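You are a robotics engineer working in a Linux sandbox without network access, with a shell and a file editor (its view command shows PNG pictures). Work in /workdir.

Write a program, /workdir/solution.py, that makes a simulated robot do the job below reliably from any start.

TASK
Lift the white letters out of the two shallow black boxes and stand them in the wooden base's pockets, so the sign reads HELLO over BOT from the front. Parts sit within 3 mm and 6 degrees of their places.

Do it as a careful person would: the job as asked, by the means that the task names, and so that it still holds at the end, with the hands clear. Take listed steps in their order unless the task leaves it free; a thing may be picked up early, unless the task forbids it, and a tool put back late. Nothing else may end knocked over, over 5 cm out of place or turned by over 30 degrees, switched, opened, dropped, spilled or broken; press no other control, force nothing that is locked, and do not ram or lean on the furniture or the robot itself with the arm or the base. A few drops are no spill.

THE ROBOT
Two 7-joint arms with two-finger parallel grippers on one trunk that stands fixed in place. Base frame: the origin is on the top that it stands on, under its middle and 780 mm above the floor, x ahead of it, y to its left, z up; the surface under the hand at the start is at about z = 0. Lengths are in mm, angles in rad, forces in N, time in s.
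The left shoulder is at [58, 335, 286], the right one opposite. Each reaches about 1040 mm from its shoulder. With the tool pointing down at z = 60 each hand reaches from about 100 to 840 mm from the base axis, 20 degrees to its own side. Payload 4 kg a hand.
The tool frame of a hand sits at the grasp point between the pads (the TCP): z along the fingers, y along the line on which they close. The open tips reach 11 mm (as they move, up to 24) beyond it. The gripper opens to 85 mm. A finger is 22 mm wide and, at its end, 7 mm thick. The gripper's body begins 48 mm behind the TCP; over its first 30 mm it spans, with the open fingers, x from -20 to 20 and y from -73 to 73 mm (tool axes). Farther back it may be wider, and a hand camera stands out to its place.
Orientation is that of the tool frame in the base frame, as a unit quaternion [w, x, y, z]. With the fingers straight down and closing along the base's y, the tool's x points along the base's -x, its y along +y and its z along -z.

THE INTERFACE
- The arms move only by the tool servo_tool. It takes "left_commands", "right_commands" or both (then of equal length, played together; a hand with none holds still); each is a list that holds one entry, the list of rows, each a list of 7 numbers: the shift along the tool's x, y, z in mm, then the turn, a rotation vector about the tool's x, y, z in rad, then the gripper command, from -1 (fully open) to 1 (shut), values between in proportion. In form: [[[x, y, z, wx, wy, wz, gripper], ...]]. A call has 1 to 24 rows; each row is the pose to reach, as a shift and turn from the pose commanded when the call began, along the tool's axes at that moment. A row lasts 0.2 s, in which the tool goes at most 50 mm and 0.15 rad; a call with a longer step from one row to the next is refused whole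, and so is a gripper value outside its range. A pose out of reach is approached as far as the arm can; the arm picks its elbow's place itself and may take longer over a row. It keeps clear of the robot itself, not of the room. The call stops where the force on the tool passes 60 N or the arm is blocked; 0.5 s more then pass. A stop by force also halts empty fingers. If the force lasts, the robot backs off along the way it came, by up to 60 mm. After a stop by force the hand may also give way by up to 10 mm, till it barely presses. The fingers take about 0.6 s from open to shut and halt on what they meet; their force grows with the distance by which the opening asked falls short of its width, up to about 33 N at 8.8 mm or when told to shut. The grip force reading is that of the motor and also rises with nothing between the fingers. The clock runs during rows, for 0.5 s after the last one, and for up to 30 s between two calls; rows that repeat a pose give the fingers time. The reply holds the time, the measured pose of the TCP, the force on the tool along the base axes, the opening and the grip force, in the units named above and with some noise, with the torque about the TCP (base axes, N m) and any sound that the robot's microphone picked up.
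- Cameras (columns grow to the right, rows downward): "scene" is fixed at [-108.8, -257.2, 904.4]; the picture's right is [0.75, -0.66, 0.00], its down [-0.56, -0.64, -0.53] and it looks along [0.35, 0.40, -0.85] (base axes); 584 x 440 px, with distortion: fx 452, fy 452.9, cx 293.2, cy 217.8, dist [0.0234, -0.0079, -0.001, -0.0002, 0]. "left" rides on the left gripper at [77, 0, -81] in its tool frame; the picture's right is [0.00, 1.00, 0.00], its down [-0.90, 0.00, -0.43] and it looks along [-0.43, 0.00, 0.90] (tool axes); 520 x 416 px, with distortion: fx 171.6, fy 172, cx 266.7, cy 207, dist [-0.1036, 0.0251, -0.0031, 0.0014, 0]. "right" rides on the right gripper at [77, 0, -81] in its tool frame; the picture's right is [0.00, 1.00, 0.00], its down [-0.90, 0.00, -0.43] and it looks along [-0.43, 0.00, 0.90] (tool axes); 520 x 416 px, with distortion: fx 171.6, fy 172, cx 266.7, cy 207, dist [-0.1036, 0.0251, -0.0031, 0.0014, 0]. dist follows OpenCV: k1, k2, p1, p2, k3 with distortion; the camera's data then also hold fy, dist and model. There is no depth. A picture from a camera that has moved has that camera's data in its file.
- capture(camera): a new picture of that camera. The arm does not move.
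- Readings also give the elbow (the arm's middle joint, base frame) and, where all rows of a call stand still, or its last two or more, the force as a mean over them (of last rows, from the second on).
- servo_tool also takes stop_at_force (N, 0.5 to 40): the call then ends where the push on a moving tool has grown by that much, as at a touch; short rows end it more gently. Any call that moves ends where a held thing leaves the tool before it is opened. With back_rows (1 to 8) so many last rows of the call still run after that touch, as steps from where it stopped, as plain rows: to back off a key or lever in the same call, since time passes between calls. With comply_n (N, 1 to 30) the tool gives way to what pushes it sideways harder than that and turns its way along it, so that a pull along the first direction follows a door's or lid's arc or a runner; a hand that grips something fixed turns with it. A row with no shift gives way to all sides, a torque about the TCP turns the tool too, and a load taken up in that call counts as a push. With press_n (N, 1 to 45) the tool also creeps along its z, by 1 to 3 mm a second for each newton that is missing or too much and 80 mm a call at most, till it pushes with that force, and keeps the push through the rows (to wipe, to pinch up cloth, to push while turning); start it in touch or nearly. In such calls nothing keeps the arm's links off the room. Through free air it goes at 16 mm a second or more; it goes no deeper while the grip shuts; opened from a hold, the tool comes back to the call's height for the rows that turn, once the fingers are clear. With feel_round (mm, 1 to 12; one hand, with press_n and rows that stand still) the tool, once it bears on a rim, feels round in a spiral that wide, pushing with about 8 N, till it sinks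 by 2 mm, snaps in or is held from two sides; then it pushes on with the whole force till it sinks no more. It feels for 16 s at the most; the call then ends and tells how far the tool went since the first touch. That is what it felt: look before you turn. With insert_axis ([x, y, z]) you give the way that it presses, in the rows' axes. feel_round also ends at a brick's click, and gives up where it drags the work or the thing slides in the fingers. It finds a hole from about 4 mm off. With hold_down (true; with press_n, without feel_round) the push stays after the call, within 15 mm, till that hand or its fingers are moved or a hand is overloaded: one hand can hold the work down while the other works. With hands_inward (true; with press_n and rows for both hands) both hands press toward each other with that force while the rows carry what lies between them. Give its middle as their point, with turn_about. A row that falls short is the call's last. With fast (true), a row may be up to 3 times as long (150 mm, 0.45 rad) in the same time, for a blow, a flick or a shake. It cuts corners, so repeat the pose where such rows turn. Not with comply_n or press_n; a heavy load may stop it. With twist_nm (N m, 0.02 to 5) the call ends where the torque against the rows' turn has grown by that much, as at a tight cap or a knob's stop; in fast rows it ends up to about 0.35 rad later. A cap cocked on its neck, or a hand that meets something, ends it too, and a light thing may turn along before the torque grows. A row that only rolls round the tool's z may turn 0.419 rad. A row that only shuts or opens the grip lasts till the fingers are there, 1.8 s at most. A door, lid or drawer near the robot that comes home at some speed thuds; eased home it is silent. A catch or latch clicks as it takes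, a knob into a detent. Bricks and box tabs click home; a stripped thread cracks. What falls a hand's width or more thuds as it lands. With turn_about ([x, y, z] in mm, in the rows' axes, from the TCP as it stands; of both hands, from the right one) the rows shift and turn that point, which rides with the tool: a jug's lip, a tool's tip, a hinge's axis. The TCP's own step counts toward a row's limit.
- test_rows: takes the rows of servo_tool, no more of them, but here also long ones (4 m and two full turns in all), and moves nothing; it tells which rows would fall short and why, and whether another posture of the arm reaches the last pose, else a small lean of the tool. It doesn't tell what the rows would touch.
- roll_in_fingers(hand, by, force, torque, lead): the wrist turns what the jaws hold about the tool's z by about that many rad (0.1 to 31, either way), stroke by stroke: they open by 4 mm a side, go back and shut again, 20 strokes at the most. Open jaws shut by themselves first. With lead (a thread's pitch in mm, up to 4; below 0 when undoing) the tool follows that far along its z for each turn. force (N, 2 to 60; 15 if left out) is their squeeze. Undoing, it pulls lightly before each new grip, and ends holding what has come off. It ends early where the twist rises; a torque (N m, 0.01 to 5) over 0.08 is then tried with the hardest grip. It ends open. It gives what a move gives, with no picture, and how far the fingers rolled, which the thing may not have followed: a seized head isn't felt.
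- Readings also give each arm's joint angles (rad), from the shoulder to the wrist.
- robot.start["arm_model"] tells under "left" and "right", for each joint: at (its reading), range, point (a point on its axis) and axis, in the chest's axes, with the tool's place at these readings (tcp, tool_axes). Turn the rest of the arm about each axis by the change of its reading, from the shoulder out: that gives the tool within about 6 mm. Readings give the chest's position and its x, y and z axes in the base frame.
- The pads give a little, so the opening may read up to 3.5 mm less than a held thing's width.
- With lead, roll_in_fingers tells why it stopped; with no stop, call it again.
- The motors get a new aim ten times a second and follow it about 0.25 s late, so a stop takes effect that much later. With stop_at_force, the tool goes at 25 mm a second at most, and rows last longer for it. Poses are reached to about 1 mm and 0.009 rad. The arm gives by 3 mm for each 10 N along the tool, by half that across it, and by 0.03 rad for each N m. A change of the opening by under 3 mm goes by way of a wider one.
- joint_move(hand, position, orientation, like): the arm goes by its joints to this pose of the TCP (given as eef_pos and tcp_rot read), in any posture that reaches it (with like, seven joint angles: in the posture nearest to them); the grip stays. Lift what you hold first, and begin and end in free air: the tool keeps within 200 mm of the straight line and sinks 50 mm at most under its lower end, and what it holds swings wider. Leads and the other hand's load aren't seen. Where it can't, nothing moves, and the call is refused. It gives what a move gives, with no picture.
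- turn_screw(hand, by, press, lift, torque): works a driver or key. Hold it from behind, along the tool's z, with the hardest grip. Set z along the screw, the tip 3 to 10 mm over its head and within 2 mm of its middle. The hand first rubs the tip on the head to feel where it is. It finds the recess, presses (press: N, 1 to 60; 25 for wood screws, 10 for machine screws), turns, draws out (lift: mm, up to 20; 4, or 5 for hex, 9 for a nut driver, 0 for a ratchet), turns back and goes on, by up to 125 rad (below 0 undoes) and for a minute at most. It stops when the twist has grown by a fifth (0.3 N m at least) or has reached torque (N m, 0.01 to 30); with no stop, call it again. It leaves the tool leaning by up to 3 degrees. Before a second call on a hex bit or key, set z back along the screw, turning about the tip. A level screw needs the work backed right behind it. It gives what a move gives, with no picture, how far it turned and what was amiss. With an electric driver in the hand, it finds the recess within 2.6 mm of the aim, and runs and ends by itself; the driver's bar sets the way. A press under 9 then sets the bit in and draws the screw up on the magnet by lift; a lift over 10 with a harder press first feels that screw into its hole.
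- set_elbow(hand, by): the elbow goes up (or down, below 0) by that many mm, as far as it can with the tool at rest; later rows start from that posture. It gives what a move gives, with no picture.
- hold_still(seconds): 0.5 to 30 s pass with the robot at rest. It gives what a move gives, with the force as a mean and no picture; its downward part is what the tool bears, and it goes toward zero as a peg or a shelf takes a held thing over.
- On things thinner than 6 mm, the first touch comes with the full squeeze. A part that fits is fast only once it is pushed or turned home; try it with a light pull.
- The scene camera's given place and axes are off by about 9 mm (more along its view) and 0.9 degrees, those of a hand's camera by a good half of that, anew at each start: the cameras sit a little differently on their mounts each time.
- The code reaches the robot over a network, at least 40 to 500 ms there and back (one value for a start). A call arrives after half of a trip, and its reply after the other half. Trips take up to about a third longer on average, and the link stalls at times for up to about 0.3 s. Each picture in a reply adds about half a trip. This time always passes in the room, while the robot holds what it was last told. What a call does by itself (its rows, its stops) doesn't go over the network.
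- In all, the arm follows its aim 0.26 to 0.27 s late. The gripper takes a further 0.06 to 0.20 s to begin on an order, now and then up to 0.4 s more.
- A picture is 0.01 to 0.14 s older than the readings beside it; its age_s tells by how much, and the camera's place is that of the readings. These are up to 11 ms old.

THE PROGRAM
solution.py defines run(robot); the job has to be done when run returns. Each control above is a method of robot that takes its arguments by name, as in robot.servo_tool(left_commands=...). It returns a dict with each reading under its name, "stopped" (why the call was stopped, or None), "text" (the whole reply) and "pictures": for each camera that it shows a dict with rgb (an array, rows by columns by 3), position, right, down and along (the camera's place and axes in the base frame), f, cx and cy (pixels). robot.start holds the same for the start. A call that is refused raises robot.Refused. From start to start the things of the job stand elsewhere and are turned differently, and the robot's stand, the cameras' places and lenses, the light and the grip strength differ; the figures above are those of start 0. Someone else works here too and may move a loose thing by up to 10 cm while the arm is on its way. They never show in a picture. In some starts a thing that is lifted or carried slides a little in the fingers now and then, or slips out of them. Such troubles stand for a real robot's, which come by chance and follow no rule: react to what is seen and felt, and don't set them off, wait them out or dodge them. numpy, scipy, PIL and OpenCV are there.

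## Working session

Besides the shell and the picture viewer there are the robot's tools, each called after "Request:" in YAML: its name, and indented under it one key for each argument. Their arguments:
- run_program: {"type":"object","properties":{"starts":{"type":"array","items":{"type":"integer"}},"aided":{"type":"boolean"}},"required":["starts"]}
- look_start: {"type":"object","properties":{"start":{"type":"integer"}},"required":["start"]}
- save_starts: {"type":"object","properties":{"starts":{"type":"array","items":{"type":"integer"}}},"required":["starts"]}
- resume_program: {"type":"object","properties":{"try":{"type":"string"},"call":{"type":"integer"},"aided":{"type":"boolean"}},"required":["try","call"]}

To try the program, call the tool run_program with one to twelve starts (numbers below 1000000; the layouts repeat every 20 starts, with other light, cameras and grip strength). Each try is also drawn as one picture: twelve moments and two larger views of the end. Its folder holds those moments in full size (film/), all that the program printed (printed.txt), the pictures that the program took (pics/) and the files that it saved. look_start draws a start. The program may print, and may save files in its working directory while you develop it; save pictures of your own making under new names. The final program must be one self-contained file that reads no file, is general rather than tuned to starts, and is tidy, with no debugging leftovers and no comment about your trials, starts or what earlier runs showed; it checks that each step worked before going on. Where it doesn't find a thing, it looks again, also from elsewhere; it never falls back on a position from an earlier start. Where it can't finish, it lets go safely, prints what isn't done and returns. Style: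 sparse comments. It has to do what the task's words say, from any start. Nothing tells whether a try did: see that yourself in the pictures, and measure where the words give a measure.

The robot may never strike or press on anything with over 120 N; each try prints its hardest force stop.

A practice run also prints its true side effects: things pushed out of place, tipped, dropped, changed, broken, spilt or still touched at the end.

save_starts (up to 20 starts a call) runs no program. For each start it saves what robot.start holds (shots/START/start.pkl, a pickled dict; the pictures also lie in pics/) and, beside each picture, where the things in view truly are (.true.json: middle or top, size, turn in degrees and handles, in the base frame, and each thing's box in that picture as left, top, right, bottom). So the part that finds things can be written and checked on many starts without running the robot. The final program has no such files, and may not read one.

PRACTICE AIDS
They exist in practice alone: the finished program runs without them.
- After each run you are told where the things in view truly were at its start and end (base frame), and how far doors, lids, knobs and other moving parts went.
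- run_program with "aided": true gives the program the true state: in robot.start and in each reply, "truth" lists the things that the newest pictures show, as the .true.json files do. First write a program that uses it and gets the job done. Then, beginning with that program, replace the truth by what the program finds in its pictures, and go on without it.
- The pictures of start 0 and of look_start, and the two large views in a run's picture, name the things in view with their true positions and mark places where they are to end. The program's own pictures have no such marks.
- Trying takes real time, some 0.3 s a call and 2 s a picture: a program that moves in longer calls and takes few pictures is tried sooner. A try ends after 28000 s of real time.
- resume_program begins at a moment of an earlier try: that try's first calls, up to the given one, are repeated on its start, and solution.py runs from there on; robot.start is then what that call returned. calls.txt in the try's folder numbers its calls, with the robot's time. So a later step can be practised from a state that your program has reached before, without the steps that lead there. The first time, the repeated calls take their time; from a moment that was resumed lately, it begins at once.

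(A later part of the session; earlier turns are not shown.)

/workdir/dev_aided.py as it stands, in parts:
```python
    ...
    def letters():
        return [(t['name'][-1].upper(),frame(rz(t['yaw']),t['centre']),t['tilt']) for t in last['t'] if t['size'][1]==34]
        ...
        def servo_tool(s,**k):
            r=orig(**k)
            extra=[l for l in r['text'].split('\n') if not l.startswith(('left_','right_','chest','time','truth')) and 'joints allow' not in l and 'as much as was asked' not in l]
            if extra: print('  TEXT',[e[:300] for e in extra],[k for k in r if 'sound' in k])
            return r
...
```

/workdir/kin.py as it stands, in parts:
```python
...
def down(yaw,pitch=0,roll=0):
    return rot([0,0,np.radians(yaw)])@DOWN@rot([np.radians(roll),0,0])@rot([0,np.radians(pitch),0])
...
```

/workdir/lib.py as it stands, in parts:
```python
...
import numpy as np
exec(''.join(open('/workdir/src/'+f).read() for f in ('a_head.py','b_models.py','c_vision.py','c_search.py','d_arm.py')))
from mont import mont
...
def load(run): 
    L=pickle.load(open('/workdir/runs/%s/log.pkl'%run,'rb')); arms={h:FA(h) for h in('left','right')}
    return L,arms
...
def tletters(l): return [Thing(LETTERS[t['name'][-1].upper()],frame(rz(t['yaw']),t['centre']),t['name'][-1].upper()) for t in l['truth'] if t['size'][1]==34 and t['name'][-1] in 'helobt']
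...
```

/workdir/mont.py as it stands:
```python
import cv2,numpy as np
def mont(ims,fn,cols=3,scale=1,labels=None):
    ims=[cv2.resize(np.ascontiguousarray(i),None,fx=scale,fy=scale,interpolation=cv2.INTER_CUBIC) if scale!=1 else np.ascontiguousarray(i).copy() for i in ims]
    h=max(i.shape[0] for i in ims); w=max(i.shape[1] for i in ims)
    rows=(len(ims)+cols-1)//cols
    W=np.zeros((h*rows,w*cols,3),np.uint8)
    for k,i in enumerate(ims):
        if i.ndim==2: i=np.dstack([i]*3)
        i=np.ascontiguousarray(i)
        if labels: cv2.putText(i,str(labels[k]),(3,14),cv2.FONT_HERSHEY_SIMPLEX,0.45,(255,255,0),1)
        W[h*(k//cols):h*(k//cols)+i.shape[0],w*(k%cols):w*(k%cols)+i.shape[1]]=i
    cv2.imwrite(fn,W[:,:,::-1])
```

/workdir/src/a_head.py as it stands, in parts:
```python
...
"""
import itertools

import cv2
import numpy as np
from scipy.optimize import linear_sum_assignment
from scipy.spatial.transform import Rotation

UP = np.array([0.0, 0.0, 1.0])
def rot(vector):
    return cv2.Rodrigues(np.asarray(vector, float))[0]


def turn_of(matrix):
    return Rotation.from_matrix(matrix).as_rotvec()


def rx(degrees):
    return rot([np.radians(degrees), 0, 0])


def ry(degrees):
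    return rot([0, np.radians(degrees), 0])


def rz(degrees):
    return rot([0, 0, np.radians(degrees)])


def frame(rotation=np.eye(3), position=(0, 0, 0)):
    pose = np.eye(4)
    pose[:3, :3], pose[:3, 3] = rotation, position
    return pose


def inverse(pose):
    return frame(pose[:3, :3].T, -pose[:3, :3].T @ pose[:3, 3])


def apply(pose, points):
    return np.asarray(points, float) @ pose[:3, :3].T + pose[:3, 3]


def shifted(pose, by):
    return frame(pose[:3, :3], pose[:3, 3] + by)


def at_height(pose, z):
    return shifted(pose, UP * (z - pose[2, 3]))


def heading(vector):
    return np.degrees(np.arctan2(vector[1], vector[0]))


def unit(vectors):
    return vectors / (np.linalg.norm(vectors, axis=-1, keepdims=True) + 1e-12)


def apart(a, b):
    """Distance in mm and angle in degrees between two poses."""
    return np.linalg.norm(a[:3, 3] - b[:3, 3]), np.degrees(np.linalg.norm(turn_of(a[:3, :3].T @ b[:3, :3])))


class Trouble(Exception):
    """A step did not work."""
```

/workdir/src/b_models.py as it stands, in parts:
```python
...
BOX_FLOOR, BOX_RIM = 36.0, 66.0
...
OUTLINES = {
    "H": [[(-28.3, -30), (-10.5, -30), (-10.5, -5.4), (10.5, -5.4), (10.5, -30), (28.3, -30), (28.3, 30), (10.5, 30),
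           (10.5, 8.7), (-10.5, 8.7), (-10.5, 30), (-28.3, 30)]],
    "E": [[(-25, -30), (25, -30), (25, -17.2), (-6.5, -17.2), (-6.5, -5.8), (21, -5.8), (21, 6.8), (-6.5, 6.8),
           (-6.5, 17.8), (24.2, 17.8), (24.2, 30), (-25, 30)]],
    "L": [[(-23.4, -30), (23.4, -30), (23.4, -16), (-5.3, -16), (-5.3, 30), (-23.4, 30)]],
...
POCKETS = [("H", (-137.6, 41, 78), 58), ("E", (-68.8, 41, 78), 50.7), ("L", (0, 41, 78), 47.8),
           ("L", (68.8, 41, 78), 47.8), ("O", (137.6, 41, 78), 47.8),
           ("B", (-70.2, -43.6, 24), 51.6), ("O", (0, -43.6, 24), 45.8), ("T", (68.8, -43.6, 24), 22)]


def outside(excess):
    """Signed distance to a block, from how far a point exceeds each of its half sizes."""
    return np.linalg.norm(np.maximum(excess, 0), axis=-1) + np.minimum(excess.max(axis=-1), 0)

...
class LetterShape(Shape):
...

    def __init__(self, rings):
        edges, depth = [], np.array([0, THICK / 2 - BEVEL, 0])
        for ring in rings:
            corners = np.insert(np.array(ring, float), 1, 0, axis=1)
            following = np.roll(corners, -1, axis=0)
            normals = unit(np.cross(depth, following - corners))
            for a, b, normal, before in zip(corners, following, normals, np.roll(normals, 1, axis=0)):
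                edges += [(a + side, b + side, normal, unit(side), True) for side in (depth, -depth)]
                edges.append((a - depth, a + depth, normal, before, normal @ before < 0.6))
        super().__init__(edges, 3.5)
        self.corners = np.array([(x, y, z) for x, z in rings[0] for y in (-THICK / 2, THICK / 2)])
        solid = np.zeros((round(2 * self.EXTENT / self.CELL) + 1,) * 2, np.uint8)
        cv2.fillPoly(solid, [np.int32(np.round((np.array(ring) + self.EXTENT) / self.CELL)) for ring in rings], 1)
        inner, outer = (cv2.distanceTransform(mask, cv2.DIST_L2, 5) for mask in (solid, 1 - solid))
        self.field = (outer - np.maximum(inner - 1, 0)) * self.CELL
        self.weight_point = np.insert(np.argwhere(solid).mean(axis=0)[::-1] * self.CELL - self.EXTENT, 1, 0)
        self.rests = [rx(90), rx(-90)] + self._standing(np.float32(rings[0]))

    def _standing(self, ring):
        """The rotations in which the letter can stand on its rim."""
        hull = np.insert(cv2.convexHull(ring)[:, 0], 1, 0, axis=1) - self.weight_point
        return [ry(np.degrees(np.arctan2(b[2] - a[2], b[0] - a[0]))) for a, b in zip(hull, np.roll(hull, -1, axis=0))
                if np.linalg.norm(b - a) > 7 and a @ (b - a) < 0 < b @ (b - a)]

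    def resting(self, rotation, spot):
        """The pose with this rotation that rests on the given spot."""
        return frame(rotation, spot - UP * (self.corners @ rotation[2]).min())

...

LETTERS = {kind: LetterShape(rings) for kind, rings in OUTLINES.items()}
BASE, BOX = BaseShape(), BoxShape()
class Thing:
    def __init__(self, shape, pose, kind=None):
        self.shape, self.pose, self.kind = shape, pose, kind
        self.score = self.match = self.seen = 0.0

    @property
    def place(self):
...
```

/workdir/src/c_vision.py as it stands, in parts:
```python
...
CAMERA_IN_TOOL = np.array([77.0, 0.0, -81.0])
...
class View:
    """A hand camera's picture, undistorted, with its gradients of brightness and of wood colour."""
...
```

```bash
cd /workdir && cp src/d_arm.py old_d_arm.py && python - <<'EOF'
import re
p='src/a_head.py'; s=open(p).read()
s=s.replace('import itertools\n','import collections\nimport functools\nimport itertools\n').replace('from scipy.optimize import linear_sum_assignment\n','')
s=s.replace('''class Trouble(Exception):
    """A step did not work."""


''','''def slant(directions):
    """Angle in degrees from straight down."""
    return np.degrees(np.arccos(np.clip(-directions[..., 2], -1, 1)))


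class Trouble(Exception):
    """A step did not work."""
''')
open(p,'w').write(s.rstrip()+'\n')
p='src/b_models.py'; s=open(p).read()
s=s.replace('''           ("B", (-70.2, -43.6, 24), 51.6), ("O", (0, -43.6, 24), 45.8), ("T", (68.8, -43.6, 24), 22)]
''','''           ("B", (-70.2, -43.6, 24), 51.6), ("O", (0, -43.6, 24), 45.8), ("T", (68.8, -43.6, 24), 22)]

# Letter, and where its middle belongs in the base's frame.
SEATS = ([(kind, (68.8 * (i - 2), 40.8, 100.0)) for i, kind in enumerate("HELLO")]
         + [(kind, (68.6 * (i - 1) + 0.3, -42.4, 46.0)) for i, kind in enumerate("BOT")])
''')
s=s.replace('''    def __init__(self, rings):
        edges, depth''','''    def __init__(self, rings, symmetries):
        self.symmetries = [np.eye(3)] + symmetries
        edges, depth''')
s=s.replace('''        self.rests = [rx(90), rx(-90)] + self._standing(np.float32(rings[0]))
''','''        self.rests = self.distinct([np.eye(3), rx(90), rx(-90)] + self._standing(np.float32(rings[0])), 3)
''')
s=s.replace('''    def resting(self, rotation, spot):''','''    def distinct(self, rotations, degrees):
        """Drops the rotations that put the same side up as an earlier one."""
        kept, ups = [], np.zeros((1, 3))
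        for rotation in rotations:
            if (ups @ rotation[2]).max() < np.cos(np.radians(degrees)):
                kept.append(rotation)
                ups = np.vstack([ups, rotation[2] @ self.symmetries])
        return kept

    def resting(self, rotation, spot):''')
s=s.replace('''LETTERS = {kind: LetterShape(rings) for kind, rings in OUTLINES.items()}''','''SYMMETRIES = {"H": [rz(180)], "T": [rz(180)], "O": [rz(180), rx(180), ry(180)]}
LETTERS = {kind: LetterShape(rings, SYMMETRIES.get(kind, [])) for kind, rings in OUTLINES.items()}''')
s=s.replace('''        self.score = self.match = self.seen = 0.0
''','''        self.score = self.match = self.seen = 0.0
        self.seat = None
''')
s=s.rstrip()+'''

    def heights(self):
        return apply(self.pose, self.shape.corners)[:, 2]
'''
open(p,'w').write(s)
EOF
cat > src/d_arm.py <<'EOF'


# ---------------------------------------------------------------- arms

OPEN, SHUT = 85.0, 0.0
TOOL_DOWN = np.diag([-1.0, 1.0, -1.0])


def pointing_down(camera_side, lean=0.0):
    """Tool rotation with its camera toward the given heading; a lean above 0 raises the camera."""
    return rz(camera_side + 180) @ TOOL_DOWN @ ry(lean)


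def way_out(tool):
    """The steepest direction along the pads."""
    return unit(UP - tool[2, 1] * tool[:3, 1])


@functools.lru_cache(None)
def hand_points(opening):
    """Points on the fingers, gripper, camera and wrist, in the tool's frame."""
    half = opening / 2
    tip = np.sqrt(57.15 ** 2 - (half - 4.9) ** 2) - 32
    finger = np.array([(20, 0, -48), (19, 13, -48), (11, half + 6, tip - 44), (11, half, tip - 37), (11, half, tip),
                       (11, half + 7.5, tip), (11, half + 8, tip - 18), (13, half + 14, tip - 30),
                       (14, half + 31, tip - 50), (20, 72, -76), (30, 45, -100)])
    outline = np.concatenate([np.linspace(a, b, int(np.linalg.norm(b - a) / 7) + 1, endpoint=False)
                              for a, b in zip(finger, finger[1:])])
    fingers = [outline * [across, side, 1] for across in (-1, -0.33, 0.33, 1) for side in (-1, 1)]
    wrist = [rz(angle) @ (radius, 0, z) for angle in range(0, 360, 30)
             for radius, z in ((40, -78), (42, -110), (50, -145), (50, -200), (60, -270), (60, -350))]
    camera = CAMERA_IN_TOOL + 22 * np.array(list(itertools.product((-1, 0, 1), repeat=3)))
    return np.concatenate([*fingers, wrist, camera])


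class Arm:
    def __init__(self, robot, name):
        self.robot, self.name = robot, name
        self.side = 1 if name == "left" else -1
        self.mount = np.zeros(6)
        self.opening = OPEN
        self.parked = False
        self._read_model(robot.start)
        self._note(robot.start)

    def _read_model(self, start):
        model = start["arm_model"][self.name]
        chest = frame(np.array(start["chest axes"]).T, start["chest position"])
        pose, points, axes = chest, [], []
        for point, axis, at in zip(np.array(model["point"]), unit(np.array(model["axis"])), model["at"]):
            points.append(apply(pose, point))
            axes.append(pose[:3, :3] @ axis)
            back = rot(-at * axis)
            pose = pose @ frame(back, point - back @ point)
        upright = pose @ frame(np.array(model["tool_axes"]).T, model["tcp"])
        self.shoulder = np.array([*points[0][:2], points[1][2]])
        self.lengths = np.diff([points[1][2], points[3][2], points[5][2], upright[2, 3]])
        self.signs = np.sign(np.array(axes)[:, 1] + np.array(axes)[:, 2])
        self.upright = upright[:3, :3]
        self.limits = np.array(model["range"])

    def _note(self, reply):
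        w, x, y, z = reply[self.name + "_tcp_rot"]
        self.pose = frame(Rotation.from_quat([x, y, z, w]).as_matrix(), reply[self.name + "_eef_pos"])
        self.joints = np.array(reply[self.name + "_joint angles"])
        self.width = reply[self.name + "_gripper_width"]
        self.stopped = reply["stopped"]

    def posture(self, pose):
        """Joint angles with the elbow up, or None where the pose is not well within reach."""
        upper, fore, hand = self.lengths
        wrist = pose[:3, 3] - hand * pose[:3, 2] - self.shoulder
        cosine = (wrist @ wrist - upper ** 2 - fore ** 2) / (2 * upper * fore)
        if not np.cos(self.limits[3, 1] - 0.045) < cosine < np.cos(0.4):
            return None
        elbow = np.arccos(cosine)
        swing = np.arctan2(wrist[1], wrist[0])
        lift = np.arctan2(np.hypot(*wrist[:2]), wrist[2]) - np.arctan2(fore * np.sin(elbow), upper + fore * cosine)
        m = (rot(UP * swing) @ rot([0, lift + elbow, 0])).T @ pose[:3, :3] @ self.upright.T
        joints = self.signs * [swing, lift, 0, elbow, np.arctan2(m[1, 2], m[0, 2]),
                               np.arccos(np.clip(m[2, 2], -1, 1)), np.arctan2(m[2, 1], -m[2, 0])]
        free = np.all(np.abs(joints[[0, 1, 4, 5, 6]]) < self.limits[[0, 1, 4, 5, 6], 1] - 0.12)
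        return joints if free and joints[5] > 0.25 and abs(joints[4]) < 1.5 else None

    def _unwound_yaw(self, pose):
        joints = self.joints if pose is self.pose else self.posture(pose)
        if joints is None:
            near = heading(pose[:3, 3] - self.shoulder) - 90
        else:
            joints = joints * self.signs
            near = np.degrees(joints[0] + joints[2] + joints[4] * np.cos(joints[1] + joints[3]) - joints[6]) - 90
        return near + (heading(pose[:3, 1]) - near + 180) % 360 - 180

    def _line(self, start, goal, step):
        """Poses along a straight line; the tool turns the way that keeps the last joint within its range."""
        yaws = [self._unwound_yaw(pose) for pose in (start, goal)]
        leans = [rz(-yaw) @ pose[:3, :3] for yaw, pose in zip(yaws, (start, goal))]
        lean = turn_of(leans[0].T @ leans[1])
        shift = goal[:3, 3] - start[:3, 3]
        turn = np.radians(abs(yaws[1] - yaws[0])) + np.linalg.norm(lean)
        count = max(1, int(np.ceil(1.25 * max(np.linalg.norm(shift) / step, turn / 0.135))))
        speed = np.minimum(1, np.minimum(np.arange(count) + 0.5, np.arange(count)[::-1] + 0.5) / (0.18 * count))
        return [frame(rz(yaws[0] + t * (yaws[1] - yaws[0])) @ leans[0] @ rot(t * lean), start[:3, 3] + t * shift)
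                for t in np.cumsum(speed) / speed.sum()]

    def path(self, goals, step=38.0):
        return [pose for start, goal in zip([self.pose, *goals], goals) for pose in self._line(start, goal, step)]

    def _send(self, poses, **options):
        grip = float(np.clip(1 - 2 * self.opening / OPEN, -1, 1))
        steps = [inverse(self.pose) @ pose for pose in poses]
        rows = [[*map(float, step[:3, 3]), *map(float, turn_of(step[:3, :3])), grip] for step in steps]
        try:
            self._note(self.robot.servo_tool(**{self.name + "_commands": [rows]}, **options))
        except self.robot.Refused as refusal:
            raise Trouble(f"the {self.name} arm refused a move: {refusal}") from None

    def _follow(self, goals, step, **options):
        """Runs along straight lines through the goals. False where it was stopped or fell short."""
        poses = self.path(goals, step)
        while poses:
            part, poses = poses[:22], poses[22:]
            self._send(part + part[-1:], **options)
            distance, angle = apart(self.pose, part[-1])
            if self.stopped or distance > 9 or angle > 3:
                return False
            poses = poses and self._line(self.pose, poses[0], step) + poses[1:]
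        return True

    def move(self, *goals, step=38.0):
        if not self._follow(goals, step):
            raise Trouble(f"the {self.name} arm did not arrive ({self.stopped or 'out of reach'})")

    def creep(self, *goals):
        """Moves gently, and halts at the first touch."""
        self._follow(goals, 5.0, stop_at_force=6)

    def feel_down(self):
        """Presses lightly and spirals till what it holds sinks in."""
        self._send([self.pose] * 3, press_n=10, feel_round=4, insert_axis=(-self.pose[2, :3]).tolist())

    def grip(self, opening):
        self.opening = opening
        self._send([self.pose] * 3)

    def swing(self, goal):
        """Goes to the pose by the joints, into the posture with the elbow up."""
        like = self.posture(goal)
        if like is None:
            return False
        x, y, z, w = Rotation.from_matrix(goal[:3, :3]).as_quat().tolist()
        try:
            self._note(self.robot.joint_move(hand=self.name, position=goal[:3, 3].tolist(), orientation=[w, x, y, z],
                                             like=like.tolist()))
        except self.robot.Refused:
            return False
        return not self.stopped and apart(self.pose, goal)[0] < 9

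    def straighten(self):
        like = self.posture(self.pose)
        if like is not None and np.abs(like - self.joints).max() > 0.5:
            self.swing(self.pose)

    def view(self):
        return View(self, self.robot.capture(camera=self.name)["pictures"][self.name])

    def parking_way(self):
        """Poses that lead round the outside of the shoulder, clear of the work."""
        return [at_height(frame(pointing_down(self.side * camera), self.shoulder + rz(self.side * swing) @ [r, 0, 0]), z)
                for swing, r, z, camera in ((0, 200, 320, 0), (55, 180, 340, 10), (100, 200, 340, 100))]
EOF
cat > src/e_plan.py <<'EOF'


# ---------------------------------------------------------------- planning

APPROACH_GAP, RELEASE_GAP = 11, 7

Move = collections.namedtuple("Move", "arm letter grasp width goal")
Goal = collections.namedtuple("Goal", "pose seat cost")


@functools.lru_cache(None)
def grasps_of(kind):
    """Tool poses in the letter's frame at which both pads bear on it, with their widths and costs."""
    shape, ticks = LETTERS[kind], np.arange(-32, 33)
    solid = shape.distance(np.stack(np.meshgrid(ticks, ticks, ticks, indexing="ij"), axis=-1)) <= 0
    asides, depths = np.arange(-24, 25, 2), np.arange(-42, 7, 4)
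    pad_x, pad_z = np.meshgrid(np.linspace(-10, 10, 6), np.arange(-36, 21, 2))
    on_pad = [(pad_z >= -12 - slide) & (pad_z <= 20 - slide) for slide in (0, 12, 24)]
    found = []
    for axis, angle in itertools.product(range(3), range(0, 360, 5)):
        closing, forward = np.eye(3)[axis], rot(np.radians(angle) * np.eye(3)[axis])[:, axis - 1]
        sideways = np.cross(closing, forward)
        x, z = asides[:, None, None] + pad_x, depths[:, None, None, None] + pad_z
        cells = np.int32(np.round(np.delete(sideways, axis) * x[..., None] + np.delete(forward, axis) * z[..., None]))
        cells = tuple(np.moveaxis(cells.clip(-32, 32) + 32, -1, 0))
        faces = [np.where(np.moveaxis(solid, axis, -1), side * ticks, -99).max(axis=-1)[cells] for side in (1, -1)]
        reaches = [face[..., on_pad[0]].max(axis=-1) for face in faces]
        bears = np.all([(face > -99) & (np.abs(face - reach[..., None, None]) < 1.5)
                        for face, reach in zip(faces, reaches)], axis=0)
        shares = np.array([bears[..., part].mean(axis=-1) for part in on_pad])
        middle = (bears * x)[..., on_pad[0]].mean(axis=-1) / (shares[0] + 1e-9)
        costs = (12 * (1 - shares / 0.4).clip(0).sum(axis=0) + 0.5 * np.abs(middle - shape.weight_point @ sideways)
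                 + np.where(shares[0] < 0.1, np.inf, 0 if axis == 1 else 10))
        for i, row in enumerate(costs):
            for _ in range(3):
                j = row.argmin()
                if np.isfinite(row[j]):
                    centre = asides[j] * sideways + depths[i] * forward + (reaches[0] - reaches[1])[i, j] / 2 * closing
                    found += [(frame(np.c_[sideways, closing, forward] * [flip, flip, 1], centre),
                               reaches[0][i, j] + reaches[1][i, j], row[j]) for flip in (1, -1)]
                    row[max(0, j - 3):j + 4] = np.inf
    return tuple(map(np.array, zip(*found)))


def lean_cost(degrees):
    return np.where(degrees < 62, 0.3 * degrees + (degrees / 14) ** 2, np.inf)


class Scene:
    """What is known of the things on the table, and which moves fit between them."""

    def __init__(self, base, arms):
        self.base, self.arms = base, arms
        self.boxes, self.letters = [], []
        self.into_backdrop = inverse(base.pose)

    def others(self, letter=None):
        return [self.base, *self.boxes, *(other for other in self.letters if other is not letter)]

    def seat_poses(self, seat):
        kind, place = SEATS[seat]
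        return [self.base.pose @ frame(turn, place) for turn in LETTERS[kind].symmetries]

    def empty_seats(self):
        return sorted(set(range(len(SEATS))) - {letter.seat for letter in self.letters})

    def room(self, points):
        """Distance to the robot's own posts and to the zone behind the base, where the leaflet stands."""
        local = apply(self.into_backdrop, points)
        posts = [(np.zeros(2), 65)] + [(arm.shoulder[:2], 75) for arm in self.arms]
        return np.min([np.maximum(138 + 0.36 * local[..., 2] - local[..., 1], local[..., 2] - 275)]
                      + [np.linalg.norm(points[..., :2] - spot, axis=-1) - radius for spot, radius in posts], axis=0)

    def clearance(self, points, without=None):
        gap = points[:, 2].min()
        for thing in self.others(without):
            near = points[np.linalg.norm(points - thing.place, axis=1) < thing.shape.radius + 15]
            gap = thing.distance(near).min(initial=gap)
        return gap

    def raised(self, tool, points, margin):
        """The tool pose, lifted till the points that it carries pass over everything."""
        top = max([POCKETS[0][1][2]] + [letter.heights().max() for letter in self.letters])
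        return shifted(tool, UP * max(0, top + margin - apply(tool, points)[:, 2].min()))

    def strain(self, arm, tool, width, gap, letter, pose):
        """The cost of having the hand round the letter at this pose; infinite where it can't get there."""
        postures = []
        for rise in (0, 60, max(60, 215 - tool[2, 3])):
            postures.append(arm.posture(shifted(tool, UP * rise)))
            if postures[-1] is None:
                return np.inf
        hand = apply(tool, hand_points(width + gap))
        swept = np.concatenate([hand + rise * way_out(tool) for rise in (0, 8, 18, 30, 45, 65)])
        room = self.room(hand).min()
        if room < 0 or letter.shape.distance(apply(inverse(pose), swept)).min() < 2:
            return np.inf
        free = self.clearance(np.concatenate([swept, apply(tool, hand_points(width))]), letter)
        postures = np.abs(postures)
        return (np.inf if free < 1.5 else 3 * max(0, 8 - free) + 0.5 * max(0, 25 - room)
                + 8 * max(0, postures[:, 6].max() - 1.7) + 30 * max(0, 0.9 - postures[:, 3].min()))

    def has_space(self, letter, pose, margin):
        """Whether the letter can come down to this pose."""
        points = np.concatenate([apply(pose, letter.shape.points) + UP * rise for rise in (0, 25, 50)])
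        return all(other.distance(points).min() > margin for other in self.letters if other is not letter)

    def seat_goals(self, letter):
        """A back seat comes later than the one in front of it, which it would make hard to get at."""
        empty, goals = self.empty_seats(), []
        for seat in empty:
            x, y, _ = SEATS[seat][1]
            hampers = any(abs(SEATS[other][1][0] - x) < 30 and SEATS[other][1][1] < y for other in empty)
            if SEATS[seat][0] == letter.kind:
                goals += [Goal(pose, seat, 60 * hampers + 0.06 * np.linalg.norm(pose[:3, 3] - letter.place))
                          for pose in self.seat_poses(seat) if self.has_space(letter, pose, 3)]
        return goals

    def box_goals(self, letter, rests):
        goals = []
        for box, spot in itertools.product(self.boxes, itertools.product((-38, 0, 38), repeat=2)):
            for rest, yaw in itertools.product(rests, range(0, 360, 30)):
                pose = letter.shape.resting(rz(yaw) @ rest, apply(box.pose, (*spot, BOX_FLOOR)))
                if self.has_space(letter, pose, 12):
                    cost = 0.15 * np.linalg.norm(spot) + 0.03 * np.linalg.norm(pose[:3, 3] - letter.place)
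                    goals.append(Goal(pose, None, cost))
        return goals

    def best_move(self, letter, goals, limit=np.inf):
        """The cheapest way to bring the letter to one of the goals with one grasp, and its cost."""
        grasps, widths, costs = grasps_of(letter.kind)
        costs = costs + lean_cost(slant(grasps[:, :3, 2] @ letter.pose[:3, :3].T))
        table = np.full((len(self.arms), len(goals), len(grasps)), np.inf)
        for j, goal in enumerate(goals):
            lean = slant(grasps[:, :3, 2] @ goal.pose[:3, :3].T)
            fits = goal.seat is None or (lean < 32) & (np.abs(grasps[:, 1, 1]) > 0.9)
            table[:, j] = np.where(fits, costs + goal.cost + lean_cost(lean), np.inf)
        for part, arm in zip(table, self.arms):
            part += 15 * arm.parked + 0.04 * np.linalg.norm(letter.place[:2] - arm.shoulder[:2])

        @functools.lru_cache(None)
        def pick_strain(i, k):
            return self.strain(self.arms[i], letter.pose @ grasps[k], widths[k], APPROACH_GAP, letter, letter.pose)

        best, hopeful = None, np.argwhere(table < limit)
        for i, j, k in hopeful[np.argsort(table[table < limit])].tolist():
            if table[i, j, k] >= limit:
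                break
            cost, pose = table[i, j, k] + pick_strain(i, k), goals[j].pose
            if cost < limit:
                cost += self.strain(self.arms[i], pose @ grasps[k], widths[k], RELEASE_GAP, letter, pose)
            if cost < limit:
                best, limit = Move(self.arms[i], letter, grasps[k], widths[k], goals[j]), cost
        return best, limit

    def first_move(self, letter, regrasps):
        """The first move of a way to a seat that sets the letter down in a box this many times."""
        if not regrasps:
            return self.best_move(letter, self.seat_goals(letter))[0]
        rests = letter.shape.rests[:1] if regrasps == 1 else letter.shape.rests[1:]
        goals, actual = self.box_goals(letter, rests), letter.pose
        for _ in range(8):
            move = self.best_move(letter, goals)[0]
            if move is None:
                return None
            letter.pose = move.goal.pose
            onward = self.first_move(letter, regrasps - 1)
            letter.pose = actual
            if onward:
                return move
            goals = [goal for goal in goals if np.any(np.greater(apart(goal.pose, move.goal.pose), (45, 45)))]
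        return None

    def next_move(self):
        loose = [letter for letter in self.letters if letter.seat is None]
        best, limit = None, np.inf
        for letter in loose:
            move, limit = self.best_move(letter, self.seat_goals(letter), limit)
            best = move or best
        for regrasps, letter in itertools.product((1, 2, 3), loose):
            best = best or self.first_move(letter, regrasps)
        return best

    def route(self, arm, start, end, points):
        """Poses from start to end that keep the wrist within reach and the hand out of the forbidden zones."""
        def detour(pose, radius, rise, upright):
            offset = pose[:3, 3] - arm.shoulder
            offset[:2] *= max(1, radius / np.linalg.norm(offset[:2]))
            rotation = pointing_down(heading(pose[:3, 1]) + 90 - 180) if upright else pose[:3, :3]
            return frame(rotation, arm.shoulder + offset + UP * rise)

        def faults(stops):
            return sum(arm.posture(pose) is None or self.room(apply(pose, points)).min() < 0
                       for pose in arm.path(stops))

        routes = [[start, end]] + [[start, detour(start, *way), detour(end, *way), end]
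                                   for way in itertools.product((270, 350, 450), (0, 90), (False, True))]
        return routes[0] if not faults(routes[0]) else min(routes, key=faults)
EOF
python - <<'EOF'
p='/workdir/lib.py'; s=open(p).read()
s=s.replace("'d_arm.py')))","'d_arm.py','e_plan.py')))")
open(p,'w').write(s)
EOF
cat > p1.py <<'EOF'
from lib import *
import json
for k in LETTERS:
    t=time.time(); G,W,C=grasps_of(k); top=np.flatnonzero((G[:,2,2]<-.999)&(np.abs(G[:,1,1])>.9)); i=top[np.argsort(C[top])[:8:2]]
    print(k,len(G),round(time.time()-t,1),len(LETTERS[k].rests),[(G[j,0,3].round(),G[j,2,3].round(),W[j],C[j].round(1)) for j in i])
print(pointing_down(30), heading(pointing_down(30)[:,1]))
EOF
python p1.py
```

```text
H 16368 1.6 4 [(np.float64(2.0), np.float64(-6.0), np.int64(34), np.float64(2.2)), (np.float64(2.0), np.float64(-2.0), np.int64(34), np.float64(3.7)), (np.float64(-6.0), np.float64(-2.0), np.int64(34), np.float64(4.3)), (np.float64(-6.0), np.float64(-6.0), np.int64(34), np.float64(4.5))]
E 15994 1.1 6 [(np.float64(-2.0), np.float64(10.0), np.int64(34), np.float64(0.1)), (np.float64(-2.0), np.float64(-2.0), np.int64(34), np.float64(0.1)), (np.float64(-2.0), np.float64(-6.0), np.int64(34), np.float64(0.2)), (np.float64(-2.0), np.float64(14.0), np.int64(34), np.float64(0.2))]
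L 15588 1.1 6 [(np.float64(-4.0), np.float64(-2.0), np.int64(34), np.float64(0.1)), (np.float64(-6.0), np.float64(-6.0), np.int64(34), np.float64(0.4)), (np.float64(-4.0), np.float64(2.0), np.int64(34), np.float64(0.9)), (np.float64(-8.0), np.float64(6.0), np.int64(34), np.float64(2.0))]
O 14288 1.2 8 [(np.float64(-0.0), np.float64(14.0), np.int64(34), np.float64(0.3)), (np.float64(-0.0), np.float64(10.0), np.int64(34), np.float64(1.2)), (np.float64(0.0), np.float64(-2.0), np.int64(34), np.float64(2.3)), (np.float64(0.0), np.float64(-6.0), np.int64(34), np.float64(3.2))]
B 15334 1.4 6 [(np.float64(-2.0), np.float64(6.0), np.int64(34), np.float64(0.0)), (np.float64(-2.0), np.float64(-6.0), np.int64(34), np.float64(0.0)), (np.float64(-2.0), np.float64(-2.0), np.int64(34), np.float64(0.0)), (np.float64(-2.0), np.float64(2.0), np.int64(34), np.float64(0.1))]
T 15912 1.4 4 [(np.float64(-0.0), np.float64(10.0), np.int64(34), np.float64(0.0)), (np.float64(-0.0), np.float64(6.0), np.int64(34), np.float64(0.0)), (np.float64(2.0), np.float64(2.0), np.int64(34), np.float64(0.0)), (np.float64(-0.0), np.float64(14.0), np.int64(34), np.float64(0.0))]
[[ 0.87  0.5   0.  ]
 [ 0.5  -0.87  0.  ]
 [ 0.    0.   -1.  ]] -59.99999999999999
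```

```bash
cd /workdir && sed -i 's/heading(pose\[:3, 1\]) + 90 - 180/heading(pose[:3, 1]) + 90/' src/e_plan.py && cat >> lib.py <<'EOF'
import json
def layout(n):
    s=pickle.load(open('/workdir/shots/%d/start.pkl'%n,'rb'))
    class R: start=s
    arms=[Arm(R,'left'),Arm(R,'right')]; T={}
    for f in glob.glob('/workdir/shots/%d/pics/*.true.json'%n):
        for t in json.load(open(f))['things']: T[t['name'],tuple(t['centre'])]=t
    T=list(T.values()); b=[t for t in T if t['name']=='stepped sign base'][0]
    sc=Scene(Thing(BASE,frame(rz(b['yaw']),[*b['centre'][:2],0])),arms); sc.letters=tletters({'truth':T})
    sc.boxes=[Thing(BOX,frame(rz(t['yaw']),[*t['centre'][:2],0])) for t in T if t['name']=='shallow letter box']
    return sc
def setarm(a,pose):
    a.pose=pose; j=a.posture(pose)
    if j is not None: a.joints=j
def simulate(sc,verbose=True):
    out=[]; sc.arms[1].parked=True
    for step in range(14):
        if not [l for l in sc.letters if l.seat is None]: break
        t=time.time(); m=sc.next_move(); t=time.time()-t
        if m is None: out.append('STUCK '+''.join(l.kind for l in sc.letters if l.seat is None)); break
        for a in sc.arms: a.parked=a is not m.arm
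        L=m.letter; pick,put=L.pose@m.grasp,m.goal.pose@m.grasp
        s1=sc.strain(m.arm,pick,m.width,11,L,L.pose); s2=sc.strain(m.arm,put,m.width,7,L,m.goal.pose)
        sc.letters.remove(L); pts=np.r_[hand_points(m.width),apply(inverse(m.grasp),L.shape.corners)]
        a=m.arm; st,en=sc.raised(pick,pts,40),sc.raised(put,pts,40); setarm(a,st); r=sc.route(a,st,en,pts)
        bad=sum(a.posture(p) is None or sc.room(apply(p,pts)).min()<0 for p in a.path(r))
        out.append('%s%s>%s(%d,%d l%d/%d s%d/%d%s%s%s)'%(a.name[0],L.kind,m.goal.seat,m.grasp[0,3],m.grasp[2,3],slant(pick[:3,2]),slant(put[:3,2]),s1,s2,' via' if len(r)>2 else '',' BAD%d'%bad if bad else '',' t%.0f'%t if t>2 else ''))
        L.pose=m.goal.pose; L.seat=m.goal.seat; sc.letters.append(L)
    return out
EOF
cat > p2.py <<'EOF'
from lib import *
for n in range(20):
    sc=layout(n); print(n,sc.base.place[:2],len(sc.letters),len(sc.boxes),' '.join(simulate(sc)),flush=True)
EOF
time python p2.py
```

```text
0 [265. 130.] 8 0 lO>4(0,22 l0/0 s0/0 t9) lT>7(0,22 l0/0 s0/0) lL>3(-12,10 l0/0 s0/0) lH>0(14,10 l0/0 s0/0) lO>6(-2,38 l14/14 s0/0) lL>2(-12,10 l0/0 s0/0) rB>5(0,26 l14/14 s0/8 t2) lE>1(-2,10 l0/0 s0/2)
1 [315.  30.] 8 1 rO>4(0,14 l0/0 s1/0) rB>5(-10,22 l0/0 s0/0) rH>0(14,10 l0/0 s0/0) lT>7(-1,21 l4/4 s0/2) lL>3(-12,10 l0/0 s0/0) lE>1(12,27 l25/24 s0/0) lL>2(-12,15 l4/4 s0/0) lO>6(20,36 l29/29 s2/18)
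2 [315. 130.] 8 2 lO>4(0,14 l0/0 s0/0) lO>6(-1,21 l4/4 s0/2) lL>2(-12,10 l0/0 s0/0) lT>7(-8,22 l0/0 s0/0) lL>3(-12,10 l0/0 s0/0) lB>5(-2,22 l0/0 s0/0) lE>1(-2,10 l0/0 s0/0) lH>0(-14,10 l0/0 s0/0)
3 [315.  80.] 8 1 lO>4(1,13 l4/4 s0/0) lT>7(0,22 l0/0 s0/0 t2) lL>3(-12,10 l0/0 s0/0) rO>6(0,22 l0/0 s0/0) rL>2(-12,10 l0/0 s0/0) rH>0(10,14 l0/0 s0/0) rB>5(-11,36 l15/14 s0/12) lE>1(-9,15 l25/25 s0/0)
4 [315. -70.] 8 1 lO>6(0,22 l0/0 s0/0) lL>2(-12,10 l0/0 s0/0) rO>4(0,14 l0/0 s5/0) rB>5(-6,25 l10/10 s0/0) rE>1(-2,10 l0/0 s0/5) rH>0(-14,10 l0/0 s0/0) lT>7(0,22 l0/0 s0/0) lL>3(-10,12 l10/10 s2/0)
5 [315. -20.] 8 1 lT>7(0,22 l0/0 s0/0) lL>3(-12,10 l0/0 s0/0) rO>4(7,10 l0/0 s2/0) rH>0(14,10 l0/0 s0/0) rB>5(-4,29 l4/4 s0/0) lE>1(0,14 l10/10 s0/0) lO>6(0,27 l14/14 s0/0) rL>2(-12,10 l0/0 s0/0)
6 [315.  80.] 8 1 rO>4(0,14 l0/0 s0/0) rB>5(-6,25 l10/10 s0/0 t2) lE>1(-2,10 l0/0 s0/0) lT>7(0,22 l0/0 s0/0) lL>3(-12,10 l0/0 s0/0) lO>6(0,31 l15/14 s0/0) lL>2(-12,10 l0/0 s0/0) rH>0(10,14 l0/0 s0/0)
7 [315. 130.] 8 1 lO>4(0,14 l0/0 s0/0) lO>6(0,22 l0/0 s0/0) lL>2(-12,10 l0/0 s0/0) lT>7(0,22 l0/0 s0/0 t3) lL>3(-12,10 l0/0 s0/0) lH>0(-14,10 l0/0 s3/0 t2) rB>5(-2,22 l0/0 s0/0) lE>1(-2,10 l0/0 s0/0)
8 [315. -20.] 8 1 lO>6(0,22 l0/0 s0/0) lL>2(-12,10 l0/0 s0/0) rO>4(0,22 l0/0 s2/0) rH>0(14,10 l0/0 s0/0) rB>5(0,22 l5/4 s3/1) lE>1(0,14 l10/10 s0/0) lT>7(0,22 l0/0 s0/0 t2) rL>3(-11,34 l14/14 s0/1)
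9 [315.  80.] 8 1 lO>4(0,14 l0/0 s1/0) lT>7(0,22 l0/0 s0/0) lL>3(-4,10 l0/0 s0/0) rB>5(-2,26 l0/0 s0/0) rH>0(14,10 l0/0 s0/0) lE>1(4,17 l19/19 s0/0) rO>6(2,25 l10/10 s8/0) rL>2(-12,10 l0/0 s0/0)
10 [215. -70.] 8 0 rO>4(1,13 l4/4 s2/0) rO>6(0,22 l0/0 s0/0) rL>2(-12,26 l0/0 s0/0) rH>0(22,18 l0/0 s0/0) lT>7(1,21 l4/4 s0/2) lL>3(-18,13 l14/14 s11/0) rB>5(3,33 l10/10 s7/0 via) rE>1(0,14 l4/4 s13/0)
11 [315.  80.] 8 1 lO>4(0,18 l0/0 s1/0) lT>7(0,22 l0/0 s0/0 t2) lL>3(-12,10 l0/0 s0/0) lO>6(7,28 l14/14 s0/2) lL>2(-12,10 l0/0 s0/0) rH>0(-14,10 l0/0 s0/0) rB>5(-2,26 l0/0 s1/0) lE>1(4,17 l20/19 s0/0)Traceback (most recent call last):
  File "/workdir/p2.py", line 3, in <module>
    sc=layout(n); print(n,sc.base.place[:2],len(sc.letters),len(sc.boxes),' '.join(simulate(sc)),flush=True)
  File "/workdir/lib.py", line 35, in layout
    T=list(T.values()); b=[t for t in T if t['name']=='stepped sign base'][0]
                          ~~~~~~~~~~~~~~~~~~~~~~~~~~~~~~~~~~~~~~~~~~~~~~~~^^^
IndexError: list index out of range

real	1m41.942s
user	1m41.908s
sys	0m0.192s
```

```bash
cd /workdir && python - <<'EOF'
p='lib.py'; s=open(p).read()
s=s.replace("b=[t for t in T if t['name']=='stepped sign base'][0]\n    sc=","b=([t for t in T if t['name']=='stepped sign base']+[dict(yaw=-90,centre=[t['centre'][0]-246,t['centre'][1]+68]) for t in T if t['name']=='letter m']+[dict(yaw=-90,centre=[t['centre'][0]-235,t['centre'][1]-205]) for t in T if t['name']=='sign leaflet'])[0]\n    sc=")
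s=s.replace("""    return sc
def setarm""","""    for side in (1,-1):
        P=np.array([l.place for l in sc.letters if (l.place[1]-sc.base.place[1])*side>0]); c=P.mean(0)
        if not any(np.linalg.norm(b.place[:2]-c[:2])<90 for b in sc.boxes):
            d=P-c; yaw=np.degrees(np.angle(np.sum((d[:,0]+1j*d[:,1])**4)))/4-45; sc.boxes.append(Thing(BOX,frame(rz(yaw),[*c[:2],0])))
    return sc
def setarm""")
open(p,'w').write(s)
p='src/e_plan.py'; s=open(p).read()
s=s.replace("3 * max(0, 8 - free)","3 * max(0, gap - 3 - free)").replace("15 * arm.parked + 0.04 *","12 * arm.parked + 0.08 *").replace("60 * hampers","150 * hampers")
open(p,'w').write(s)
EOF
(python p2.py > p2.out 2>&1; cat p2.out)
```

```text
0 [265. 130.] 8 2 rO>4(0,22 l0/0 s0/0 t14) rB>5(-7,20 l14/14 s0/2) rH>0(6,6 l0/0 s0/4) lT>7(0,14 l0/0 s0/0) lL>3(-8,5 l0/0 s0/0) lE>1(-2,14 l0/0 s14/2) lO>6(-8,32 l14/14 s0/0) rL>2(-8,5 l0/0 s0/0)
1 [315.  30.] 8 2 rO>4(0,14 l0/0 s1/0) rB>5(-3,17 l4/4 s0/0) rH>0(-14,5 l0/0 s0/0) lT>7(-1,17 l4/4 s0/0) rL>3(-8,5 l0/0 s0/0) lE>1(10,23 l25/24 s0/0) lO>6(20,36 l29/29 s2/6) lL>2(-9,6 l4/4 s3/0)
2 [315. 130.] 8 2 lO>6(-1,17 l4/4 s0/0) rO>4(0,14 l0/0 s0/0) rL>2(-8,5 l0/0 s0/0) rB>5(-5,17 l10/10 s0/0) lE>1(-2,10 l0/0 s0/0) lT>7(-8,14 l0/0 s0/0) lL>3(-8,5 l0/0 s0/0) rH>0(12,8 l4/4 s0/2)
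3 [315.  80.] 8 2 lO>6(1,17 l4/4 s0/0) lL>2(-8,5 l0/0 s0/0) rO>4(-1,13 l4/4 s1/0) rB>5(-9,19 l20/20 s0/0) rH>0(6,6 l0/0 s1/0) lT>7(0,14 l0/0 s0/0) rL>3(-18,5 l0/0 s0/0) lE>1(-7,11 l25/25 s0/0)
4 [315. -70.] 8 2 lO>6(0,18 l0/0 s0/0) lL>2(-8,5 l0/0 s0/0) rO>4(0,14 l0/0 s5/0) rB>5(-5,21 l10/10 s0/0) rH>0(14,6 l0/0 s0/0) lE>1(-9,15 l20/20 s5/1) lT>7(0,14 l0/0 s10/0 t2) lL>3(-15,7 l10/10 s1/0)
5 [315. -20.] 8 2 lT>7(0,14 l0/0 s0/0) lL>3(-8,5 l0/0 s0/0) rO>4(7,10 l0/0 s2/0) rB>5(-4,29 l4/4 s0/0) lE>1(0,10 l10/10 s0/0) lO>6(-3,19 l14/14 s7/0) rL>2(-8,5 l0/0 s0/0) rH>0(-14,5 l0/0 s0/0)
6 [315.  80.] 8 2 rO>4(0,14 l0/0 s0/0) rB>5(-5,17 l10/10 s0/0) lE>1(-2,10 l0/0 s0/0) lT>7(0,14 l0/0 s0/0) lL>3(-8,5 l0/0 s0/0) lO>6(-6,25 l15/14 s0/0) rL>2(-8,5 l0/0 s0/0) rH>0(6,6 l0/0 s0/0)
7 [315. 130.] 8 2 lO>6(0,14 l0/0 s0/0) lL>2(-12,10 l0/0 s0/0) rO>4(0,14 l0/0 s0/0 t3) lT>7(0,14 l0/0 s0/0 t4) rL>3(-8,5 l0/0 s0/0) rH>0(-20,8 l4/4 s0/0 t3) rB>5(-2,14 l0/0 s0/0) lE>1(-2,10 l0/0 s0/0)
8 [315. -20.] 8 2 lO>6(0,14 l0/0 s0/0) lL>2(-12,10 l0/0 s0/0) rO>4(0,22 l0/0 s2/0) rH>0(-14,5 l0/0 s0/0) rB>5(0,22 l5/4 s3/0) lE>1(7,17 l5/4 s0/0) lT>7(7,14 l0/0 s1/0) rL>3(-11,34 l14/14 s0/1)
9 [315.  80.] 8 2 lT>7(0,14 l0/0 s0/0) lL>3(-4,10 l0/0 s0/0) rO>4(0,14 l0/0 s0/0) rB>5(-3,17 l4/4 s0/0) lE>1(2,13 l19/19 s0/0) rH>0(14,6 l0/0 s0/0) rO>6(3,17 l10/10 s7/0) rL>2(-8,5 l0/0 s0/0)
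10 [215. -70.] 8 2 lO>6(3,17 l10/10 s0/0) rO>4(1,13 l4/4 s2/0) lL>2(-12,26 l0/0 s0/0) lT>7(9,17 l4/4 s0/0) rH>0(18,22 l0/0 s4/0) rB>5(3,33 l10/10 s7/0 via) lE>1(14,12 l29/29 s0/0) lL>3(-10,11 l20/20 s20/0)
11 [315.  80.] 8 2 lT>7(0,14 l0/0 s0/0) lL>3(-8,5 l0/0 s0/0) rO>4(0,18 l0/0 s1/0) rH>0(-14,5 l0/0 s0/0) rB>5(0,18 l4/4 s3/0) lE>1(2,13 l20/19 s0/0) lO>6(7,28 l14/14 s0/2) rL>2(-6,8 l14/14 s0/0)
12 [265.  30.] 8 2 rO>4(0,14 l0/0 s0/0) lT>7(0,14 l0/0 s0/0) rL>3(-15,7 l10/10 s0/0) rB>5(-14,23 l10/10 s0/0) rH>0(14,6 l0/0 s0/0) lO>6(-4,17 l15/14 s0/5) lL>2(-8,5 l0/0 s0/0) rE>1(-6,12 l20/20 s14/0)
13 [265.  30.] 8 2 rO>4(0,14 l0/0 s0/0) rH>0(22,10 l0/0 s0/0) lT>7(9,17 l5/4 s0/0) lL>3(-8,5 l0/0 s1/0) lO>6(20,36 l29/29 s0/6) rL>2(-20,14 l25/25 s0/0) lB>5(-3,21 l4/4 s19/0) lE>1(-2,9 l4/4 s0/4)
14 [315.  80.] 8 2 lT>7(0,14 l0/0 s0/0) lL>3(-9,6 l4/4 s0/0) rO>4(0,14 l0/0 s0/0) rB>5(5,14 l0/0 s4/0) lE>1(0,10 l10/10 s0/0) rH>0(-14,5 l0/0 s0/0) rO>6(3,17 l10/10 s20/0) rL>2(-8,5 l0/0 s0/0)
15 [315.  30.] 8 2 rO>4(0,14 l0/0 s0/0) rB>5(-3,17 l5/4 s0/0) lE>1(0,10 l14/14 s0/0) lT>7(0,14 l0/0 s0/0) rL>3(-15,7 l10/10 s0/0) rH>0(14,6 l0/0 s0/0) rO>6(3,17 l10/10 s7/0) lL>2(-12,34 l0/0 s0/0)
16 [315. -20.] 8 2 lO>6(1,17 l4/4 s0/0) lL>2(-12,10 l0/0 s0/0) rO>4(0,14 l0/0 s0/0) rH>0(14,6 l0/0 s0/0) lT>7(0,14 l0/0 s0/0) rL>3(-19,12 l5/4 s0/0) rB>5(-14,35 l20/20 s0/6) lE>1(-5,8 l20/20 s0/0)
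17 [315.  80.] 8 2 lT>7(0,14 l0/0 s0/0) lL>3(-9,6 l4/4 s0/0) rO>4(0,34 l0/0 s0/0) rH>0(-14,5 l0/0 s0/0) rB>5(-14,35 l20/20 s0/8) lE>1(-8,24 l14/14 s19/0) lO>6(20,36 l29/29 s0/6) rL>2(-10,9 l4/4 s0/0)
18 [315.  30.] 8 2 lO>6(0,18 l0/0 s0/0) rO>4(0,14 l0/0 s0/0) rL>2(-19,16 l4/4 s0/0) rH>0(-12,8 l4/4 s0/0) lT>7(0,14 l0/0 s0/0) lL>3(-8,5 l0/0 s4/0) rB>5(-25,35 l20/20 s0/1) lE>1(-6,12 l20/20 s0/0)
19 [315. -70.] 8 2 lO>6(3,17 l10/10 s0/0) lT>7(5,26 l4/4 s0/0 t2) lL>2(-8,5 l0/0 s0/0) rL>3(-14,8 l10/10 s0/1) rB>5(-2,14 l0/0 s0/6) rO>4(0,26 l0/0 s18/0) rH>0(14,6 l0/0 s0/0) lE>1(-8,11 l30/30 s0/0)
```

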